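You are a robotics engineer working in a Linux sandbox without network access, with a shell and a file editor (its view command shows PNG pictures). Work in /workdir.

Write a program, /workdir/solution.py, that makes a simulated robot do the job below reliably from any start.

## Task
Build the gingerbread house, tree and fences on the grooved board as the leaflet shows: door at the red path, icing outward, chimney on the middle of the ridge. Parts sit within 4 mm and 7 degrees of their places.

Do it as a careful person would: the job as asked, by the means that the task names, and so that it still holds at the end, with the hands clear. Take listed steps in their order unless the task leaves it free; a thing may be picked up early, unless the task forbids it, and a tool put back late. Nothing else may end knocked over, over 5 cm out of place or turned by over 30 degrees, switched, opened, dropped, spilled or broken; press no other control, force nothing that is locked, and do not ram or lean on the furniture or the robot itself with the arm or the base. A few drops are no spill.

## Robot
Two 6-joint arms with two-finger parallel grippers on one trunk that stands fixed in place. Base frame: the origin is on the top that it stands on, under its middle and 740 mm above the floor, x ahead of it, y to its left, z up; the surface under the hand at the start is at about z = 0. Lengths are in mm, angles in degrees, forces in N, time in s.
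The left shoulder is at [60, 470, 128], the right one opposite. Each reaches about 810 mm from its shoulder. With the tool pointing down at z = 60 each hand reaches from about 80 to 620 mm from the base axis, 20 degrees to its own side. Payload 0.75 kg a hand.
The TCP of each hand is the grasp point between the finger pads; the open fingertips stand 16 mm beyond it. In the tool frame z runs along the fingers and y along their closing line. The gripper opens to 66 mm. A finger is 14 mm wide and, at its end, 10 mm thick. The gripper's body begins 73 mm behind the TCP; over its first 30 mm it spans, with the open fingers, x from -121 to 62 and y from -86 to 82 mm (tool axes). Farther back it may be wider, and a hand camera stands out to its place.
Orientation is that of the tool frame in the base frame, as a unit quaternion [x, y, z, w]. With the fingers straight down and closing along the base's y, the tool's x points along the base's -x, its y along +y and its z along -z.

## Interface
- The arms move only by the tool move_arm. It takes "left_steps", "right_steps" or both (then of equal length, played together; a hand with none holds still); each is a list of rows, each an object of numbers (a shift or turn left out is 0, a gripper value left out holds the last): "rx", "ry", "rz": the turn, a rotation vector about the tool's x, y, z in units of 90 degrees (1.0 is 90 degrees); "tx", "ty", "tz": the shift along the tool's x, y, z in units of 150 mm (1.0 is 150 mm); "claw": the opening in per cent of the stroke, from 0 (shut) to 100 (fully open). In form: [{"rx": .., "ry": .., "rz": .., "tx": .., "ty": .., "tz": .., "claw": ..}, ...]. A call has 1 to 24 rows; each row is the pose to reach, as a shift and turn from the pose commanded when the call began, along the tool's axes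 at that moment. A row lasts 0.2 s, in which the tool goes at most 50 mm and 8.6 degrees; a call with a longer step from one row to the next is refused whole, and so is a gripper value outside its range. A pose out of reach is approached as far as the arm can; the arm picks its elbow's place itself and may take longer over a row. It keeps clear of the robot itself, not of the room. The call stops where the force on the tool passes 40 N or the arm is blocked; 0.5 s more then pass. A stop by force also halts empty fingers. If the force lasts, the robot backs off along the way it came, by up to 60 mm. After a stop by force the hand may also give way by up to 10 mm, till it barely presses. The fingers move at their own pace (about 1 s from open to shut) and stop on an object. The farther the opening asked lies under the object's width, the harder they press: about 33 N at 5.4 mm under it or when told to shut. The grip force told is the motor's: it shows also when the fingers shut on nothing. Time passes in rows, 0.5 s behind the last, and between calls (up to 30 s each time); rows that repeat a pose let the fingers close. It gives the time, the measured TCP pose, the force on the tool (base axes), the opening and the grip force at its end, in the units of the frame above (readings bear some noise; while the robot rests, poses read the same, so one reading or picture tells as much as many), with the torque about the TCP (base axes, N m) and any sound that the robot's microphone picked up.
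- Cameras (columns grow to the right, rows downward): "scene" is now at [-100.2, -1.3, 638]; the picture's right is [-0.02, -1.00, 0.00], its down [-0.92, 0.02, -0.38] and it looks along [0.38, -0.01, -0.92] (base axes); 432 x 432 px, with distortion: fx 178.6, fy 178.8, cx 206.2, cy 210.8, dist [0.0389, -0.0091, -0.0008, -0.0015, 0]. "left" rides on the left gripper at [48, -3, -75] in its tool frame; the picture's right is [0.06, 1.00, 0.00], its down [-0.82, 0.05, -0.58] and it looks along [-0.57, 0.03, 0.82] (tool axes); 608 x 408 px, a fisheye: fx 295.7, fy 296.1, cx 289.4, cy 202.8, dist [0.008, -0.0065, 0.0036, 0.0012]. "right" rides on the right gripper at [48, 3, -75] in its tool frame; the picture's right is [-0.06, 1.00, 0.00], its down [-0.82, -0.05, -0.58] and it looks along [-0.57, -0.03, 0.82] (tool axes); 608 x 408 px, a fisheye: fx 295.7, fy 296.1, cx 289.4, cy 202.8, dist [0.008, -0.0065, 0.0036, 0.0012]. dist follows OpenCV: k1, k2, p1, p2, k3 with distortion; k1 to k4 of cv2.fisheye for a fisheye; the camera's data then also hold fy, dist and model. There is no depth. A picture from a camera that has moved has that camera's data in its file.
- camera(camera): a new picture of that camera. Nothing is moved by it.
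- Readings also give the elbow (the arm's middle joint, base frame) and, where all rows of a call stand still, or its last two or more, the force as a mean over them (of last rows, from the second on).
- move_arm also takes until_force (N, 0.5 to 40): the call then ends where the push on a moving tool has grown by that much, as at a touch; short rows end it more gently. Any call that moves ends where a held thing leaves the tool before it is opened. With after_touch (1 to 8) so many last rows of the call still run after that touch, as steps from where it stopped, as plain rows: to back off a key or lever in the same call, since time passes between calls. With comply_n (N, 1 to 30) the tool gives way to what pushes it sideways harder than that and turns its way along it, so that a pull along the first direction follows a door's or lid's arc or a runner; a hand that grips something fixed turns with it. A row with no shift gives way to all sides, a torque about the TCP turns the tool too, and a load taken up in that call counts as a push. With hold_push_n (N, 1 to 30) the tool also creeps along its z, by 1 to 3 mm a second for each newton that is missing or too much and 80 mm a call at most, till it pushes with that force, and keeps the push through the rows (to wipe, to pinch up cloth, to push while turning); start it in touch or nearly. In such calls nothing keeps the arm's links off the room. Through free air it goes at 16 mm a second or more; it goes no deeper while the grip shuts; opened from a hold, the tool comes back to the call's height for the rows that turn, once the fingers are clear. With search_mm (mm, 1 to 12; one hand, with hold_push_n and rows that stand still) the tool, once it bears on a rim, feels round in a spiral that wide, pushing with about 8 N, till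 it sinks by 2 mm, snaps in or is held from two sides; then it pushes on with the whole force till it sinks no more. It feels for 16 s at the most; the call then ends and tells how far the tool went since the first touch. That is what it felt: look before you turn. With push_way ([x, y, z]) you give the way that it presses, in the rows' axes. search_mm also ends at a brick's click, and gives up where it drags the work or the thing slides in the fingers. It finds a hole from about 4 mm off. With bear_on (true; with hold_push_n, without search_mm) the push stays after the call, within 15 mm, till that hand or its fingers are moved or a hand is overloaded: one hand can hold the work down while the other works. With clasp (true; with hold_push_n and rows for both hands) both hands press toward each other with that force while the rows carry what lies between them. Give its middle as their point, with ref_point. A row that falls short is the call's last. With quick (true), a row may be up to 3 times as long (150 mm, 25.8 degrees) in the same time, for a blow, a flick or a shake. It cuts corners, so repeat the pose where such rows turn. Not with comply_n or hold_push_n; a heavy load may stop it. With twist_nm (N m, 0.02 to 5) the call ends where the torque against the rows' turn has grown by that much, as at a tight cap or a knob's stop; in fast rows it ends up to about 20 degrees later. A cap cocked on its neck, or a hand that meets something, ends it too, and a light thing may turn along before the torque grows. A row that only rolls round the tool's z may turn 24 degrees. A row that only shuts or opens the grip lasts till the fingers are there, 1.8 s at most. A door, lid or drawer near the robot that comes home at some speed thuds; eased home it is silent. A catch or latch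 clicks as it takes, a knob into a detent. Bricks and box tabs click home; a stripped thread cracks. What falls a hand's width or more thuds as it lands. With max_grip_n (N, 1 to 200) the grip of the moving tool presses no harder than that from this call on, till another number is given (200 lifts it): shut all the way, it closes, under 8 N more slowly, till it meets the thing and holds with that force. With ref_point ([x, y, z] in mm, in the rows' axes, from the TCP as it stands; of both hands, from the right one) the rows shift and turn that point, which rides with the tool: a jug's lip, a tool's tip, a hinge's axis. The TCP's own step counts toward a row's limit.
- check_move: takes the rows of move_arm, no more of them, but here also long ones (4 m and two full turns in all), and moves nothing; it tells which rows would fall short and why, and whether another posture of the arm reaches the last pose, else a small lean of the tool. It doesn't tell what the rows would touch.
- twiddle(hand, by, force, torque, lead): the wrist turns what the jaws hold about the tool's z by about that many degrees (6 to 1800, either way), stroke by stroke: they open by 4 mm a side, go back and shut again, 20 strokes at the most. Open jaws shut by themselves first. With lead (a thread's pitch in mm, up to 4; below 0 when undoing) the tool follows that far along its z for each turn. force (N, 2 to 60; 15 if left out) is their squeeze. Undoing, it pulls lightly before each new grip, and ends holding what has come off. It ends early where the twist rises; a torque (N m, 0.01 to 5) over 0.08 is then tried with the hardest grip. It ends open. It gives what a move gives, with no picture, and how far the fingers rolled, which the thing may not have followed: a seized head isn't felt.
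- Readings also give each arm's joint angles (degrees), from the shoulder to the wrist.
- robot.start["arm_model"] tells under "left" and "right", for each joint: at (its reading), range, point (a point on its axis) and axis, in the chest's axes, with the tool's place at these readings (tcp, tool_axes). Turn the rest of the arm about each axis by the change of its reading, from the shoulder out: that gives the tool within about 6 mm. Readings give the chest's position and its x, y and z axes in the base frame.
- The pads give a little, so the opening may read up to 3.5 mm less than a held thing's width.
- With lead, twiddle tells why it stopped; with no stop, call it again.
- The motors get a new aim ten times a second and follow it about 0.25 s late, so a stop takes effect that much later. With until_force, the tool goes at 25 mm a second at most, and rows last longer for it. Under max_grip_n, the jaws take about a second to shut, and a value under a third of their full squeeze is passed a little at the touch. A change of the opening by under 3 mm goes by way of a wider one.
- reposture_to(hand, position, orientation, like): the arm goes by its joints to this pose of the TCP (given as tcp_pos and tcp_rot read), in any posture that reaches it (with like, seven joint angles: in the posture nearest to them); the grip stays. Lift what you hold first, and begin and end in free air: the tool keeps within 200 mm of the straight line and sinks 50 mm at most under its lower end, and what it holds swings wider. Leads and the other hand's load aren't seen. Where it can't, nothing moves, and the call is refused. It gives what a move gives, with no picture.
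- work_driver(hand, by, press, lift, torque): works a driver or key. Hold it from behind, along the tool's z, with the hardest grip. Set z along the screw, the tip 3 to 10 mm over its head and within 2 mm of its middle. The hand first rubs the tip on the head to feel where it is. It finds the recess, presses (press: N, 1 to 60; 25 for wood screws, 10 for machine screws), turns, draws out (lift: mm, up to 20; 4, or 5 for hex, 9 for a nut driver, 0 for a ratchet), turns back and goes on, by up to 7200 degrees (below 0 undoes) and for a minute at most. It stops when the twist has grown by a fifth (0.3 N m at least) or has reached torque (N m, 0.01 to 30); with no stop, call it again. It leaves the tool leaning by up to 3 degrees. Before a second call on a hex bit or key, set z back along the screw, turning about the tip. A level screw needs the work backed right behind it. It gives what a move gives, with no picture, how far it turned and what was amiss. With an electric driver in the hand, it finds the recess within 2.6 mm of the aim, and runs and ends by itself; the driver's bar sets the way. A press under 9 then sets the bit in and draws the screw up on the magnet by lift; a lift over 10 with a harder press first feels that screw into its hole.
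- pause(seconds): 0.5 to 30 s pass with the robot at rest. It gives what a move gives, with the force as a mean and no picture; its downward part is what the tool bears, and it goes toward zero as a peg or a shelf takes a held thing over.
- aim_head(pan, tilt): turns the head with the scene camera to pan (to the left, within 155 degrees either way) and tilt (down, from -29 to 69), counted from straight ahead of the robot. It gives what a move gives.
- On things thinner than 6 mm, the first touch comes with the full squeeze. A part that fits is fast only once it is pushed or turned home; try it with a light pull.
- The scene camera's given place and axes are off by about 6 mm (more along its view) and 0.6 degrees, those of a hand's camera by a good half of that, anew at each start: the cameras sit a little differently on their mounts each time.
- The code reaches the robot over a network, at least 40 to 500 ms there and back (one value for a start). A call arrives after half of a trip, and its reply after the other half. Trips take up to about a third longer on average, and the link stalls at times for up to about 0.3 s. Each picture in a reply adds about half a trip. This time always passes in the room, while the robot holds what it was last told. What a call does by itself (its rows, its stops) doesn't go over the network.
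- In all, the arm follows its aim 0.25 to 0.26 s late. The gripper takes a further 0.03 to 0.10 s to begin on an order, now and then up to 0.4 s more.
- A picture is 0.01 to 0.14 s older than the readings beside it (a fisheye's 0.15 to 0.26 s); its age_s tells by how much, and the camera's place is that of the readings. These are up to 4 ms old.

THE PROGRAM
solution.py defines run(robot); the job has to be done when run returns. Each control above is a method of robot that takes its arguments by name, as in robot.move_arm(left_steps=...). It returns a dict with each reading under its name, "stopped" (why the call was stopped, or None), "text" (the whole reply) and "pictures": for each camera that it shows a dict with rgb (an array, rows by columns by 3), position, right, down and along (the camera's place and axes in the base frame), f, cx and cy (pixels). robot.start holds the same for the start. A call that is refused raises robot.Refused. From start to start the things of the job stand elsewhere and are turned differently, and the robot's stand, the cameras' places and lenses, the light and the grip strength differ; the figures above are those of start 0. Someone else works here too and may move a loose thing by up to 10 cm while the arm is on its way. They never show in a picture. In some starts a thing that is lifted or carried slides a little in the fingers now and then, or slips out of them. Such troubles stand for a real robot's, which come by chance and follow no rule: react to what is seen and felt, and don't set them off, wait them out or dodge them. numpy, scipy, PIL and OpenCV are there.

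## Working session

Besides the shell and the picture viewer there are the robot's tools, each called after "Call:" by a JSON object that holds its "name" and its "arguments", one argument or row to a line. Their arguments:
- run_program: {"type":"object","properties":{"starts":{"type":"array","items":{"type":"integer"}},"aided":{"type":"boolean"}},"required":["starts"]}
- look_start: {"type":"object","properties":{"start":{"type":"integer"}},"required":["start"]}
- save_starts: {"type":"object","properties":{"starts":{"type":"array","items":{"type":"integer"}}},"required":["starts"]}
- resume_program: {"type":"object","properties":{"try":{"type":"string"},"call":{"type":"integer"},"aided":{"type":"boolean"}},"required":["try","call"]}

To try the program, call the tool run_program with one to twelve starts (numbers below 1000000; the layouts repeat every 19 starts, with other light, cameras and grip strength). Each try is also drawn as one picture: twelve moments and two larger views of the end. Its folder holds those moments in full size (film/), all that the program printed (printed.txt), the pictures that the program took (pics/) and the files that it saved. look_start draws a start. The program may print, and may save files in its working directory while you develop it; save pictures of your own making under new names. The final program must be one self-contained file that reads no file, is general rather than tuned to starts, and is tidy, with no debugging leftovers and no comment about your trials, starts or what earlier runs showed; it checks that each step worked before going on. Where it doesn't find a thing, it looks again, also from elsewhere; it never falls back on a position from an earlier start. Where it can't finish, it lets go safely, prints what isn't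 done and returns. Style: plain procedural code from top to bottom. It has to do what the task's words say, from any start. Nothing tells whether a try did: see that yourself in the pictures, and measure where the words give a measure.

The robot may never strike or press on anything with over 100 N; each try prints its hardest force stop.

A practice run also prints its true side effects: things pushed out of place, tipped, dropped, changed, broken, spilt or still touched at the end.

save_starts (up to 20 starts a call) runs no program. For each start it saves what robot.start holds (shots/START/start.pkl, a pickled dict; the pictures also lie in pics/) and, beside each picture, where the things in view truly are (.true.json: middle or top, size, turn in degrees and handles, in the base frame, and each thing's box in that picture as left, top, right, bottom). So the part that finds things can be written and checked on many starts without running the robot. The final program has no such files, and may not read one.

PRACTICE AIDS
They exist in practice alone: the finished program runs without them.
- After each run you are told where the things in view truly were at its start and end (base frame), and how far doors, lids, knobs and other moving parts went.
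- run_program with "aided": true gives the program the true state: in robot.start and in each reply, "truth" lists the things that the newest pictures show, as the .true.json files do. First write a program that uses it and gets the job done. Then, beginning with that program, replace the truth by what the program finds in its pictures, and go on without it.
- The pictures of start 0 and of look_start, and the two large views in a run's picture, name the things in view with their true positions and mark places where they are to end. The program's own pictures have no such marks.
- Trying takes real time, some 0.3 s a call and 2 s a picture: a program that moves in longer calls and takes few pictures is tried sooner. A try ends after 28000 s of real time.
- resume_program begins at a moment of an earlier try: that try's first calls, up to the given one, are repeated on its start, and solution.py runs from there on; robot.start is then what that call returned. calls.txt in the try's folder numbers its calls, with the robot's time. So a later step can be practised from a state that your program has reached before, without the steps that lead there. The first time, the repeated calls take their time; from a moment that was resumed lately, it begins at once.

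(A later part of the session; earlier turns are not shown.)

```bash
cd /workdir && cat src/c_vision.py
```

```text
# ---------------------------------------------------------------- fitting models to pictures

FAR = 1e4
DARK = np.log(32)  # an edge whose inner side is darker need not show


def ramp(x, low, high):
    return np.clip((x - low) / (high - low), 0, 1)


def colour_ratios(rgb):
    logs = np.log(cv2.GaussianBlur(rgb, (0, 0), 0.6) + 6)
    return logs[..., 0] - logs[..., 1], logs[..., 1] - logs[..., 2]


def colour_cast(pic):
    """The tint of a camera, taken from the bright and nearly grey pixels."""
    rgb = pic["rgb"].astype(np.float32)
    a, b = colour_ratios(rgb)
    grey = (rgb.mean(2) > np.percentile(rgb.mean(2), 75)) & (abs(a) < 0.25) & (abs(b) < 0.25)
    return np.median(a[grey]), np.median(b[grey])


def lens_range(pic):
    """How far each pixel sees: nowhere in the dark corners of a fisheye's picture."""
    v, u = np.ogrid[:len(pic["rgb"]), :len(pic["rgb"][0])]
    dark = (np.hypot(u - pic["cx"], v - pic["cy"]) > 1.1 * pic["f"]) & (pic["model"] == "fisheye")
    return np.where(dark, 0, FAR).astype(np.float32)


def make_view(pic, tint):
    """A picture with, for each colour of the models, a map of how well each pixel fits it."""
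    rgb = pic["rgb"].astype(np.float32)
    a, b = colour_ratios(rgb)
    a, b = a - tint[0], b - tint[1]
    value = rgb.mean(2)
    warm, off = 0.64 * a + 0.77 * b, 0.77 * a - 0.64 * b
    brown = ramp(-abs(off + 0.03), -0.28, -0.18) * ramp(value, 14, 22)
    grey = ramp(-np.hypot(a, b), -0.26, -0.16)
    maps = dict(ginger=brown * ramp(warm, 0.55, 0.67), wood=brown * ramp(warm, 0.17, 0.3) * ramp(-warm, -0.67, -0.55),
                green=ramp(-a, 0.25, 0.42) * ramp(b + 0.45 * a, 0.07, 0.16) * ramp(value, 14, 22),
                red=ramp(off, 0.28, 0.45) * ramp(a, 0.4, 0.55), grey=grey, light=np.log(value + 6))
    return dict(pic=pic, rgb=rgb, maps=maps, range=lens_range(pic))


def hide_boxes(view, boxes, to_camera, margin):
    """Cuts the pixels' range short where parts of an arm stand in the way."""
    cover = np.full_like(view["range"], FAR)
    clouds = [apply(to_camera, ((box[:, None] + box[None]) / 2).reshape(-1, 3)) for box in boxes]
    for X in sorted(clouds, key=lambda X: -length(X).min()):
        if X[:, 2].max() > 0:
            outline = cv2.convexHull(project(view["pic"], X[X[:, 2] > 0]).round().astype(np.int32))
            cv2.fillConvexPoly(cover, outline, max(length(X).min() - 6, 0))
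    brush = cv2.getStructuringElement(cv2.MORPH_ELLIPSE, (2 * margin + 1,) * 2)
    view["range"] = np.minimum(view["range"], cv2.erode(cover, brush))


def in_sight(view, uv, distance, border=6):
    rows, columns = view["range"].shape
    u, v = uv[..., 0].round().astype(int), uv[..., 1].round().astype(int)
    within = (u >= border) & (u < columns - border) & (v >= border) & (v < rows - border)
    return within & (view["range"][v.clip(0, rows - 1), u.clip(0, columns - 1)] > distance)


def lookup(image, uv):
    return cv2.remap(image, uv[..., 0].astype(np.float32), uv[..., 1].astype(np.float32), cv2.INTER_LINEAR,
                     borderMode=cv2.BORDER_REPLICATE)


def visible_edges(view, camera, shape, T, things):
    """The edge samples of one thing that should show in a view, with their pixels and outward normals."""
    pic, edges, to_camera = view["pic"], shape["edges"], inv(camera) @ T
    sight = unit(inv(to_camera)[:3, 3] - edges[:, :3])
    face, side, kind = (sight * edges[:, 6:9]).sum(1), (sight * edges[:, 9:12]).sum(1), edges[:, 12].astype(int)
    flat = kind >= KINDS.index("red")
    top_rim = (kind == KINDS.index("white")) & (edges[:, 8] > 0.9) & ((side < 0) | (side > 0.2))
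    marks = flat & (kind != KINDS.index("white"))
    chosen = np.where(flat, (face > 0.15) & (top_rim | marks), face * side < 0)
    edges, kind, flat = edges[chosen], kind[chosen], flat[chosen]
    X = apply(to_camera, edges[:, :3])
    uv = project(pic, X)
    way = project(pic, apply(to_camera, edges[:, :3] + edges[:, 3:6])) - uv
    normal = unit(way[:, ::-1] * (1, -1))
    outward = edges[:, 9:12] + edges[:, 6:9] * ~flat[:, None]
    outward[flat, 2] = 0
    normal *= np.sign(((project(pic, apply(to_camera, edges[:, :3] + 0.2 * outward)) - uv) * normal).sum(1))[:, None]
    ok = (X[:, 2] > 10) & in_sight(view, uv, length(X)) & (length(way) * length(X) > 90)
    edges, kind, flat, X, uv, normal = (v[ok] for v in (edges, kind, flat, X, uv, normal))
    probes = np.vstack([pixel_rays(pic, uv + normal * s) for s in (-2.5, -0.7, 1, 3.5)]) @ camera[:3, :3].T
    depth, colour = (v.reshape(4, -1) for v in first_hits(things, camera[:3, 3], probes))
    distance = length(X)
    bare = (colour[:2] == KINDS.index("white")).all(0) & np.isin(colour[2:], (-1, KINDS.index("white"))).all(0)
    beyond = np.where(colour[2:] == KINDS.index("iced"), KINDS.index("ginger"), colour[2:])
    alone = (colour[:2] == kind).all(0) & (beyond != kind).all(0) & (depth[1:] > distance - 10).all(0)
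    ok = np.where(flat, bare | ((kind == KINDS.index("white")) & (colour[:2] == kind).all(0)
                                & (depth[2:] > distance).all(0)), alone)
    return dict(P=edges[ok, :3], kind=kind[ok], uv=uv[ok], normal=normal[ok], distance=distance[ok])


def find_edges(view, seen, reach):
    """Searches along each sample's normal; gives the offsets in pixels, NaN where no such edge is near."""
    steps = np.arange(-reach - 3, reach + 3.1, 0.5)
    uv = seen["uv"][:, None] + seen["normal"][:, None] * steps[:, None]
    maps, kind = view["maps"], seen["kind"]
    score = np.zeros((len(uv), len(steps) - 12))
    for k in np.unique(kind):
        m, name = kind == k, KINDS[k]
        if name in maps:
            fit = lookup(maps[name], uv[m])
            score[m] = (fit[:, 1:-11] + fit[:, 4:-8] - fit[:, 8:-4] - fit[:, 11:-1]) / 2
        else:
            light, grey = lookup(maps["light"], uv[m]), lookup(maps["grey"], uv[m])
            drop = light[:, 4:-8] - light[:, 8:-4]
            if name in ("white", "icing"):
                score[m] = np.minimum(drop, 0.5) * 5 * grey[:, 1:-11] * ramp(light[:, 2:-10], 4.3, 4.6)
            elif name == "groove" or reach < 2:
                score[m] = drop * 3 * grey[:, 1:-11] * grey[:, 11:-1]
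    clear = in_sight(view, uv, seen["distance"][:, None], 2)
    score *= clear[:, 1:-11] & clear[:, 11:-1]
    best = (score * (1 - 0.4 * (steps[6:-6] / reach) ** 2)).argmax(1)
    found = score[np.arange(len(uv)), best] > 0.45
    fine = np.arange(-2.5, 2.6, 0.25)
    uv = seen["uv"][:, None] + seen["normal"][:, None] * (steps[best + 6][:, None] + fine)[..., None]
    colours = np.stack([map_coordinates(view["rgb"][..., c], [uv[..., 1], uv[..., 0]], order=1) for c in range(3)], -1)
    contrast = colours[:, 0] - colours[:, -1]
    profile = (colours * unit(contrast)[:, None]).sum(2)
    slope = profile[:, :-4] - profile[:, 4:]
    weight = np.maximum(slope - 0.6 * slope.max(1, keepdims=True), 0)
    offset = steps[best + 6] + (weight * fine[2:-2]).sum(1) / (weight.sum(1) + 1e-9)
    found &= (np.linalg.norm(contrast, axis=1) > 10) & (abs(offset) < reach + 0.3)
    return np.where(found, offset, np.nan)


def node(T, parent=None, shape=None, sigma=None):
    """A pose relative to its parent; sigma tells how far it may be off along and about its own axes."""
    return dict(T=T, parent=parent, shape=shape, sigma=sigma)


def placed_at(nodes, name):
    n = nodes[name]
    return n["T"] if n["parent"] is None else placed_at(nodes, n["parent"]) @ n["T"]


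def lineage(nodes, name):
    return [] if name is None else [name] + lineage(nodes, nodes[name]["parent"])


def solids(nodes):
    return [(n["shape"], placed_at(nodes, name)) for name, n in nodes.items() if n["shape"]]


def link_slopes(nodes, free, points, ways, name, other):
    """How far points of one node move along `ways`, against another node, when the free poses change."""
    J = np.zeros((len(points), 6 * len(free)))
    for sign, start in ((1, name), (-1, other)):
        for link in set(lineage(nodes, start)) & set(free):
            T, i = placed_at(nodes, link), 6 * free.index(link)
            J[:, i:i + 6] += sign * np.c_[ways @ T[:3, :3], np.radians(cross(points - T[:3, 3], ways) @ T[:3, :3])]
    return J


def edge_slopes(nodes, free, view, camera, name, seen):
    """Pixels of edge samples, and how far they move along their normals when the free poses change."""
    C, points = placed_at(nodes, camera), apply(placed_at(nodes, name), seen["P"])
    X = apply(inv(C), points)
    uv = project(view["pic"], X)
    ways = np.stack([((project(view["pic"], X + 0.05 * e) - uv) * seen["normal"]).sum(1) for e in np.eye(3)], 1)
    return uv, link_slopes(nodes, free, points, ways @ C[:3, :3].T / 0.05, name, camera)


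def loose_links(nodes, names):
    """The nodes that may move under the named ones, and the weights of their present poses."""
    free = sorted({link for name in names for link in lineage(nodes, name) if nodes[link]["sigma"] is not None})
    return free, np.concatenate([1 / np.array(nodes[name]["sigma"], float) ** 2 for name in free])


def fit(given, views, tracked, reaches):
    """A copy of the nodes, moved till the tracked things' edges lie on those in the views ({camera node: view}).

    Each tracked node is also told how many of its samples should show and how many do.
    """
    nodes = {name: dict(n) for name, n in given.items()}
    free, stiffness = loose_links(nodes, [*tracked, *views])
    for reach in reaches:
        things, matches = solids(nodes), []
        for name in tracked:
            nodes[name].update(shown=0, matched=0)
            for camera, view in views.items():
                seen = visible_edges(view, placed_at(nodes, camera), nodes[name]["shape"], placed_at(nodes, name), things)
                if len(seen["P"]):
                    offset = find_edges(view, seen, reach)
                    lit = lookup(view["maps"]["light"], (seen["uv"] - 1.5 * seen["normal"])[None])[0] > DARK
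                    faint = (seen["kind"] == KINDS.index("icing")) | ~lit
                    nodes[name]["shown"] += ((seen["kind"] != KINDS.index("chamfer")) & ~(faint & np.isnan(offset))).sum()
                    seen["target"] = seen["uv"] + seen["normal"] * offset[:, None]
                    seen = {key: value[np.isfinite(offset)] for key, value in seen.items()}
                    matches.append((view, camera, name, seen))
        for scale in np.geomspace(reach, max(0.5, reach / 5), 4):
            data = np.zeros((len(stiffness),) * 2)
            pull = -stiffness * np.concatenate([untwist(inv(given[name]["T"]) @ nodes[name]["T"]) for name in free])
            for view, camera, name, seen in matches:
                uv, J = edge_slopes(nodes, free, view, camera, name, seen)
                seen["miss"] = ((seen["target"] - uv) * seen["normal"]).sum(1)
                weight = 1 / (1 + (seen["miss"] / scale) ** 2) ** 2 / max(1, scale) ** 2
                data += (J * weight[:, None]).T @ J
                pull += J.T @ (weight * seen["miss"])
            for name, step in zip(free, np.linalg.solve(data + np.diag(stiffness), pull).reshape(-1, 6)):
                nodes[name]["T"] = nodes[name]["T"] @ twist(step)
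    for _, _, name, seen in matches:
        nodes[name]["matched"] += ((abs(seen["miss"]) < 1) & (seen["kind"] != KINDS.index("chamfer"))).sum()
    for i, name in enumerate(free):
        nodes[name]["information"] = data[6 * i:6 * i + 6, 6 * i:6 * i + 6]
    return nodes


def foreseen_error(nodes, view, camera, tracked, other):
    """By how many mm the first tracked thing's place against another node would be in doubt after such a view."""
    free, stiffness = loose_links(nodes, [*tracked, camera])
    data, things, count = np.diag(stiffness), solids(nodes), []
    for name in tracked:
        seen = visible_edges(view, placed_at(nodes, camera), nodes[name]["shape"], placed_at(nodes, name), things)
        J = edge_slopes(nodes, free, view, camera, name, seen)[1]
        data += J.T @ J
        count.append(len(J))
    points = np.repeat(apply(placed_at(nodes, tracked[0]), corners(nodes[tracked[0]]["shape"]["box"])), 3, 0)
    J = link_slopes(nodes, free, points, np.tile(np.eye(3), (8, 1)), tracked[0], other)
    return np.sqrt(np.trace(J @ np.linalg.solve(data, J.T)) / 8) + 15 / (count[0] + 1)


# ---------------------------------------------------------------- searching for things by their colours

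TABLE = np.array([(40, -600, -1), (720, 600, 300)], float)


def table_points(eye, rays, z=0.0):
    return eye + rays * ((z - eye[2]) / np.minimum(rays[:, 2], -1e-3))[:, None]


def hunt_leaflet(view, camera):
    """The pose at which the leaflet's pictures lie on dark spots with blank paper beside them, and how well they do."""
    light = cv2.GaussianBlur(view["maps"]["light"], (0, 0), 1.5)
    points = apply(PAGE, np.insert(PICTURES[:, None] + [(0, 0), (-52, 8), (52, 8)], 2, 0, 2))

    def best_of(*ranges):
        tries = np.array(list(itertools.product(*ranges)))
        X = np.einsum("nij,pkj->npki", Rotation.from_euler("z", tries[:, 2:], degrees=True).as_matrix(), points)
        uv = project(view["pic"], apply(inv(camera), X + (tries * (1, 1, 0))[:, None, None]))
        shade = map_coordinates(light, [uv[..., 1], uv[..., 0]], order=0)
        contrast = shade[..., 1:].min(2) - shade[..., 0]
        scores = np.where(in_sight(view, uv, FAR / 2).all(2), np.minimum(contrast, 0.15 + 0.1 * contrast), 0).mean(1)
        return tries[scores.argmax()], scores.max()

    rough = best_of(range(300, 760, 12), range(-600, 600, 12), range(-135, -40, 6))[0]
    (x, y, angle), score = best_of(*(middle + np.arange(-5, 6) * step for middle, step in zip(rough, (2, 2, 1))))
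    return shift(x, y) @ turn(z=angle), score


def colour_evidence(view, camera, things, height):
    """For each pixel: its ray, how well it fits each colour, and the depth and fit of what is known to be there."""
    eye, size, fits = camera[:3, 3], view["range"].shape, {k: image.ravel() for k, image in view["maps"].items()}
    uv = np.stack(np.meshgrid(*map(np.arange, size[::-1])), -1).reshape(-1, 2)
    rays = pixel_rays(view["pic"], uv) @ camera[:3, :3].T
    depth, colour = first_hits(things, eye, rays, True)
    usable = (box_distance(TABLE, table_points(eye, rays, 2 * height)) == 0) | (colour >= 0)
    usable &= (view["range"].ravel() == FAR) & (fits["light"] > 3)
    grey, bright = fits["grey"], ramp(fits["light"] - np.percentile(fits["light"][usable & (colour < 0)], 40), 0.15, 0.3)
    fits.update(cloth=(1 - grey) * (1 - np.max([fits[k] for k in ("ginger", "green", "wood", "red")], 0)),
                ginger=np.maximum(fits["ginger"], 0.6 * fits["wood"]), wood=np.maximum(fits["wood"], 0.7 * fits["ginger"]),
                white=grey * bright, icing=grey * bright, plain=grey * (1 - bright) + 0.2 * (1 - grey))
    fits["iced"] = np.maximum(fits["ginger"], fits["icing"])
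    fits = np.array([fits.get(k, fits["plain"]) for k in KINDS]) * usable
    return dict(uv=uv, rays=rays, eye=eye, fits=fits, depth=depth, known=fits[colour, np.arange(len(uv))])


def blobs(view, evidence, kind, height):
    """Middles, at that height, and areas of the patches of a colour that no known thing explains; largest first."""
    places = table_points(evidence["eye"], evidence["rays"], height)
    mask = (evidence["fits"][KINDS.index(kind)] - evidence["known"] > 0.45) & (box_distance(TABLE, places) == 0)
    mask &= length(places - evidence["eye"]) < evidence["depth"] + 40
    mask = cv2.morphologyEx(mask.reshape(view["range"].shape).astype(np.uint8), cv2.MORPH_OPEN, np.ones((2, 2)))
    count, labels = cv2.connectedComponents(cv2.dilate(mask, np.ones((5, 5))))
    labels, area = (labels * mask).ravel(), (length(places - evidence["eye"]) / view["pic"]["f"]) ** 2
    if view["pic"]["model"] != "fisheye":
        area *= np.cos(np.arctan(length(evidence["uv"] - (view["pic"]["cx"], view["pic"]["cy"])) / view["pic"]["f"])) ** 3
    sizes = np.bincount(labels, area, count)
    return [(np.average(places[labels == i], 0, area[labels == i]), sizes[i]) for i in np.argsort(-sizes) if i]


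def hunt(view, camera, pieces, stances, kind, known):
    """Likely poses of a group of (model, pose) pieces on the table, best first, by drawing it over the picture.

    Tried are all turns of each stance, about each unexplained patch of the group's colour `kind`.
    """
    points = np.vstack([apply(T @ pr["at"], corners((pr["low"], pr["high"]))) for shape, T in pieces
                        for pr in shape["prisms"] + shape["paint"] if pr["colour"] == kind])
    middle = (points.min(0) + points.max(0)) / 2
    radius = max(length(apply(T, shape["points"]) - middle).max() for shape, T in pieces)
    least = 0.03 * np.prod(np.sort(np.ptp(points, axis=0))[1:])
    height, eye, found = apply(stances[0], middle)[2], camera[:3, 3], []
    evidence = colour_evidence(view, camera, known, height)
    for place, area in blobs(view, evidence, kind, height)[:4]:
        near = np.flatnonzero(length(cross(evidence["rays"], place - eye)) < 1.25 * radius + 15)
        near = near[(evidence["uv"][near] % max(1, int((len(near) / 1800) ** 0.5)) == 0).all(1)]

        def pose_of(stance, guess):
            return shift(*guess[:2]) @ turn(z=guess[2]) @ shift(*-apply(stance, middle)[:2]) @ stance

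        def gain(stance, guess):
            T = pose_of(stance, guess)
            depth, colour = first_hits([(shape, T @ at) for shape, at in pieces], eye, evidence["rays"][near], True)
            front = depth < evidence["depth"][near]
            weights = np.where(np.isin(colour, (KINDS.index("red"), KINDS.index("green"))), 3, 1) * front
            return (weights * (evidence["fits"][colour, near] - evidence["known"][near])).mean()

        for stance in stances if area > least else ():
            x, y, _ = table_points(eye, unit(place - eye)[None], apply(stance, middle)[2])[0]
            guesses = [np.array([x, y, angle]) for angle in range(0, 360, 15)]
            for guess in sorted(guesses, key=lambda g: -gain(stance, g))[:3]:
                best, step = gain(stance, guess), np.array([radius / 5, radius / 5, 8])
                while step[2] > 0.9:
                    tries = guess + np.vstack([np.diag(step), -np.diag(step)])
                    gains = [gain(stance, g) for g in tries]
                    if max(gains) > best:
                        best, guess = max(gains), tries[np.argmax(gains)]
                    else:
                        step /= 2
                found.append((best, pose_of(stance, guess)))
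    found.sort(key=lambda pair: -pair[0])
    return [(score, T) for i, (score, T) in enumerate(found) if all(max(gap(T, U)) > 8 for _, U in found[:i])]
```

```bash
cd /workdir && cat src/d_arms.py src/e_motion.py
```

```text
# ---------------------------------------------------------------- arms: kinematics and calibration

HANDS = ("left", "right")
JOINTS = [0, 1, 3, 4, 5, 6]
UPPER_ARM, FOREARM, HAND_LENGTH = np.array([59.55, 0, 300]), 300.0, 199.8
JOINT_RANGE = np.array([(-45, -45, 17, -125, 12, -171), (120, 67, 155, 125, 121, 171)], float)
DOWN = turn(y=180)
# How far the readings may be off: joint zeros, joints' give per N m of weight, the camera's mount.
ERROR_SIGMA = np.array([1.5] * 6 + [0.02, 0.1, 0.2, 1.0, 1.0, 0.02] + [2.5] * 3 + [0.4] * 3)
ARMS = {}


def chain(arm, q):
    """The tool's pose at joint angles q, and a point on each joint's axis and its direction."""
    R, p, points, axes = np.eye(3), arm["shoulder"], [], []
    links = ((0, 0, 0), UPPER_ARM, (0, 0, FOREARM * 2 / 3), (0, 0, FOREARM / 3), (0, 0, 100), (0, 0, HAND_LENGTH - 100))
    for axis, angle, link in zip(arm["axes"], np.radians(q), links):
        points.append(p)
        axes.append(R @ axis)
        R = R @ cv2.Rodrigues(axis * angle)[0]
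        p = p + R @ link
    return pose(p, R), np.array(points), np.array(axes)


def solve(arm, T):
    """The joint angles for a tool pose, or for many; a pose out of reach gives an elbow out of range."""
    T, upper, offset = np.asarray(T), np.linalg.norm(UPPER_ARM), np.arctan2(UPPER_ARM[0], UPPER_ARM[2])
    x, y, z = (T[..., :3, 3] - HAND_LENGTH * T[..., :3, 2] - arm["shoulder"]).T
    cosine = (x * x + y * y + z * z - upper ** 2 - FOREARM ** 2) / (2 * upper * FOREARM)
    fold = np.where(cosine < 1, np.arccos(cosine.clip(-1, 1)), -1)
    swing = np.arctan2(y, x)
    lean = np.arctan2(np.hypot(x, y), z) - np.arctan2(FOREARM * np.sin(fold), upper + FOREARM * np.cos(fold))
    M = Rotation.from_euler("ZY", np.stack([swing, lean + fold], -1)).inv().as_matrix() @ T[..., :3, :3]
    wrist = (np.arctan2(M[..., 1, 2], M[..., 0, 2]), np.arccos(M[..., 2, 2].clip(-1, 1)),
             np.arctan2(M[..., 2, 1], -M[..., 2, 0]))
    return np.degrees(np.stack([swing, lean - offset, fold + offset, *wrist], -1)) * arm["axes"].sum(1)


def jacobian(T, points, axes):
    return np.r_[np.radians(cross(axes, T[:3, 3] - points)).T, axes.T]


def weight_torques(arm, q):
    T, points, axes = chain(arm, q)
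    middles = np.vstack([(points[1:5] + points[2:6]) / 2, apply(T, (-10, 0, -100))])
    weights = np.outer((0.8, 0.8, 0.4, 0.3, 0.7), (0, 0, -0.00981))
    return np.array([axes[i] @ cross(middles[max(i - 1, 0):] - points[i], weights[max(i - 1, 0):]).sum(0)
                     for i in range(6)])


def bend(arm, q):
    """By how much the joints truly stand off their readings."""
    return arm["errors"][:6] + arm["errors"][6:12] * weight_torques(arm, q)


def true_tool(arm, q=None):
    q = arm["q"] if q is None else q
    return chain(arm, q + bend(arm, q))[0]


def joints_for(arm, T):
    """The readings at which the tool truly is at T."""
    q = solve(arm, T)
    return q - bend(arm, q - bend(arm, q))


def camera_mount(arm):
    return arm["mount"] @ twist(arm["errors"][12:])


def read_joints(arm, reply):
    """The joint readings, refined by the finer reading of the tool's position."""
    q = np.array(reply[arm["hand"] + "_joint angles"], float)[JOINTS]
    T, points, axes = chain(arm, q)
    J = jacobian(T, points, axes)[:3]
    return q + J.T @ np.linalg.solve(J @ J.T + 9 * np.eye(3), reply[arm["hand"] + "_tcp_pos"] - T[:3, 3])


def leeway(q):
    """By how many degrees joint angles lie within their ranges; the stretched elbow counts less."""
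    return np.minimum((q - JOINT_RANGE[0]) * (1, 1, 0.4, 1, 0.5, 1), JOINT_RANGE[1] - q).min(-1)


def make_arm(robot, hand):
    start, side = robot.start, 1 if hand == "left" else -1
    given, chest = start["arm_model"][hand], frame(start["chest position"], start["chest axes"])
    roll, pitch = (0, 0, -side), (0, 1, 0)
    return dict(robot=robot, hand=hand, side=side, other=HANDS[hand == "left"], errors=np.zeros(18), sightings=[],
                shut=False, shoulder=apply(chest, given["point"][1]),
                axes=np.array([roll, pitch, pitch, roll, pitch, roll], float),
                mount=inv(chest @ frame(given["tcp"], given["tool_axes"])) @ camera_pose(start["pictures"][hand]),
                tint=colour_cast(start["pictures"][hand]), lens=start["pictures"][hand])


def adjust(arms, board):
    """Fits the arms' errors and the board's place to all sightings; gives the board's pose and the misfit."""
    def misses(x):
        T, rows = board @ twist((x[0], x[1], 0, 0, 0, x[2])), [x[:3] / 50]
        for arm, errors in zip(arms, x[3:].reshape(-1, 18)):
            arm["errors"] = errors
            rows.append(errors / ERROR_SIGMA)
            rows += [weight @ untwist(inv(true_tool(arm, q) @ camera_mount(arm) @ seen) @ T)
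                     for q, seen, weight in arm["sightings"]]
        return np.concatenate(rows)

    x = least_squares(misses, np.concatenate([np.zeros(3)] + [arm["errors"] for arm in arms]), ftol=1e-3).x
    return board @ twist((x[0], x[1], 0, 0, 0, x[2])), np.sqrt(np.mean(misses(x) ** 2))
# ---------------------------------------------------------------- moving the soft arms

GIVE = np.array([0, 0.118, 0.102, 0.3, 0.3, 0])  # degrees of sag per N m
FRICTION = np.array([0.09, 0.16, 0.03, 0.17, 0.24, 0.11])  # degrees by which a moving joint trails
SCATTER = np.array([0.13, 0.2, 0.25, 0.13, 0.2, 0.17])  # degrees by which it stops off its aim
ROW_KEYS, ROW_UNITS = ("tx", "ty", "tz", "rx", "ry", "rz"), np.array([150, 150, 150, 90, 90, 90])
STROKE = 66.0
WORLD = {}


def slack(arm, q):
    """How far the commands must lie from the readings to bear the arm, and how much more to move a joint."""
    torques = weight_torques(arm, q)
    return -GIVE * torques, FRICTION + 0.06 * abs(torques)


def take_readings(reply, hands):
    for hand in hands:
        ARMS[hand].update(q=read_joints(ARMS[hand], reply), opening=reply[hand + "_gripper_width"])
        WORLD[hand] = node(true_tool(ARMS[hand]))


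def rest_posture(arm):
    return solve(arm, shift(270, arm["side"] * 400, 320) @ DOWN)


def take_control(arm):
    """Moves the hand a little to a stated pose, so that the commanded pose is known."""
    q = arm["q"] + 2 * unit(rest_posture(arm) - arm["q"])
    T = chain(arm, q)[0]
    take_readings(arm["robot"].reposture_to(hand=arm["hand"], position=T[:3, 3].tolist(), like=np.insert(q, 2, 0).tolist(),
                                            orientation=Rotation.from_matrix(T[:3, :3]).as_quat().tolist()), [arm["hand"]])
    arm["command"] = q


def rows_between(arm, a, b):
    """Joint commands that lead from a to b in steps that a row can take."""
    distance, angle = gap(chain(arm, a)[0], chain(arm, b)[0])
    if distance < 46 and angle < 8:
        return [b]
    return rows_between(arm, a, (a + b) / 2) + rows_between(arm, (a + b) / 2, b)


def send(arm, commands, opening=None):
    """Plays joint commands as rows."""
    steps = [q for a, b in zip([arm["command"], *commands], commands) for q in rows_between(arm, a, b)]
    claw = {} if opening is None else {"claw": float(np.clip(100 * opening / STROKE, 0, 100))}
    arm["shut"] = arm["shut"] if opening is None else opening == 0
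    for first in range(0, len(steps), 24):
        back, batch = inv(chain(arm, arm["command"])[0]), steps[first:first + 24]
        rows = [dict(zip(ROW_KEYS, (untwist(back @ chain(arm, q)[0]) / ROW_UNITS).tolist()), **claw) for q in batch]
        reply = arm["robot"].move_arm(**{arm["hand"] + "_steps": rows})
        take_readings(reply, [arm["hand"]])
        arm["command"] = batch[-1]
        if reply["stopped"] or "out of reach" in reply["text"]:
            arm["command"] = arm["q"] + (0 if reply["stopped"] else slack(arm, arm["q"])[0])
            raise Trouble(f"the {arm['hand']} arm was stopped: {reply['stopped'] or 'out of reach'}")


def set_opening(arm, opening):
    send(arm, [arm["command"]], opening)


def follow(arm, path):
    """Leads the readings along joint angles, one for each row, making up for sag and friction."""
    path = np.vstack([arm["q"], *path])
    ways = np.sign(np.diff(path, axis=0)) * (np.ptp(path, axis=0) > 0.1)
    commands = [q + sag + way * friction for q, way in zip(path[1:], ways) for sag, friction in [slack(arm, q)]]
    send(arm, commands + commands[-1:])


def eased(rows):
    """Shares of a way that would take so many rows at full speed, with a soft start and end."""
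    count = int(np.ceil(min(rows + 3, np.sqrt(12 * rows) + (rows > 3) * rows)))
    middles = np.arange(max(count, 2)) + 0.5
    speeds = np.minimum(np.minimum(middles, middles[::-1]), 3)
    return np.cumsum(speeds) / speeds.sum()


def glide(arm, q):
    """Goes to joint angles on a line in joint space."""
    start, poses = arm["q"], [chain(arm, p)[0] for p in np.linspace(arm["q"], q, 5)]
    rows = max(4 * np.max([np.divide(gap(A, B), (38, 7)) for A, B in zip(poses, poses[1:])]), abs(q - start).max() / 8)
    ends = np.linspace(start, q, 2 + int(rows / 19))
    for a, b in zip(ends, ends[1:]):
        follow(arm, [a + (b - a) * u for u in eased(rows / (len(ends) - 1))])


def reach_for(arm, T):
    q = joints_for(arm, T)
    if leeway(q) < 0:
        raise Trouble(f"a pose is out of the {arm['hand']} arm's reach")
    return q


def slide(arm, T, speed=12):
    """Goes straight to a tool pose, by so many mm a row."""
    start = true_tool(arm)
    way = untwist(inv(start) @ T)
    rows = max(length(way[:3]) / speed, length(way[3:]) / 4)
    follow(arm, [reach_for(arm, start @ twist(way * u)) for u in eased(rows)])


def shoulder_step(arm, q, point, drop):
    """The turn of the shoulder alone that lowers a point of the tool by so much."""
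    T, pivots, axes = chain(arm, q)
    return np.eye(6)[1] * drop / -np.radians(cross(axes[1], apply(T, point) - pivots[1])[2])


def step_joints(arm, step):
    """Turns some joints a little, and leaves the others held by their friction."""
    if leeway(arm["q"] + step) < -1:
        raise Trouble(f"a pose is out of the {arm['hand']} arm's reach")
    (sag, friction), way = slack(arm, arm["q"]), np.sign(step)
    strain = arm["command"] - arm["q"] - sag
    pull = np.where(way == 0, strain.clip(-0.7 * friction, 0.7 * friction),
                    way * (way * strain).clip(friction, friction + 0.5))
    send(arm, [arm["q"] + sag + pull + step * u for u in (0.3, 0.75, 1)])


def aim_error(arm, T, points):
    """How points of the tool must shift for it to be at T, and how the joints shift them; both are weighted.

    An error along the arc on which the shoulder lowers the tool counts less.
    """
    now, pivots, axes = chain(arm, arm["q"] + bend(arm, arm["q"]))
    points = np.vstack([points, (0, 0, -100), (0, 50, -100)])
    at, shares = apply(now, points), np.r_[np.ones(len(points) - 2), 0.15, 0.15][:, None]
    arc = cross(axes[1], at[0] - pivots[1])
    weights = np.array([(1, 0, 0), (0, 1, 0), (*(-arc[:2] / arc[2]).clip(-0.5, 0.5), 0.45)])
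    J = np.radians(cross(axes[:, None], at[None] - pivots[:, None])) @ weights * shares
    return ((apply(T, points) - at) @ weights * shares).ravel(), J.reshape(6, -1).T


def nudge(arm, T, points):
    """A small step toward a tool pose, by those joints alone that bring the points nearer than they scatter."""
    error, J = aim_error(arm, T, points)
    choices = []
    for used in itertools.product((0, 1), repeat=6):
        A = J * used
        step = np.linalg.solve(A.T @ A + 0.5 * np.eye(6), A.T @ error)
        choices.append((((error - A @ step) ** 2).sum() + 0.5 * (step ** 2).sum() + ((A * SCATTER) ** 2).sum() / 2, step))
    step_joints(arm, min(choices[1:], key=lambda choice: choice[0])[1])


def rock(arm):
    """Pushes the tool to and fro by the waist and then the wrist, which frees a part that binds."""
    base = arm["command"]
    send(arm, [base + np.eye(6)[joint] * angle * share for joint, angle in ((0, 1.0), (4, 0.9))
               for share in (1, 1, -1, -1, 0.5, 0)] + [base])


def settle(arm, T, points, tolerance, most=9):
    """Brings points of the tool to where they lie with the tool at T; tells how far off they stay."""
    for tries in range(most, -1, -1):
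        error = length(aim_error(arm, T, points)[0].reshape(-1, 3)).max()
        if error < tolerance * (1 if tries > 3 else 1.4) or not tries:
            return error
        if error > 6:
            slide(arm, T)
        else:
            nudge(arm, T, points)
```

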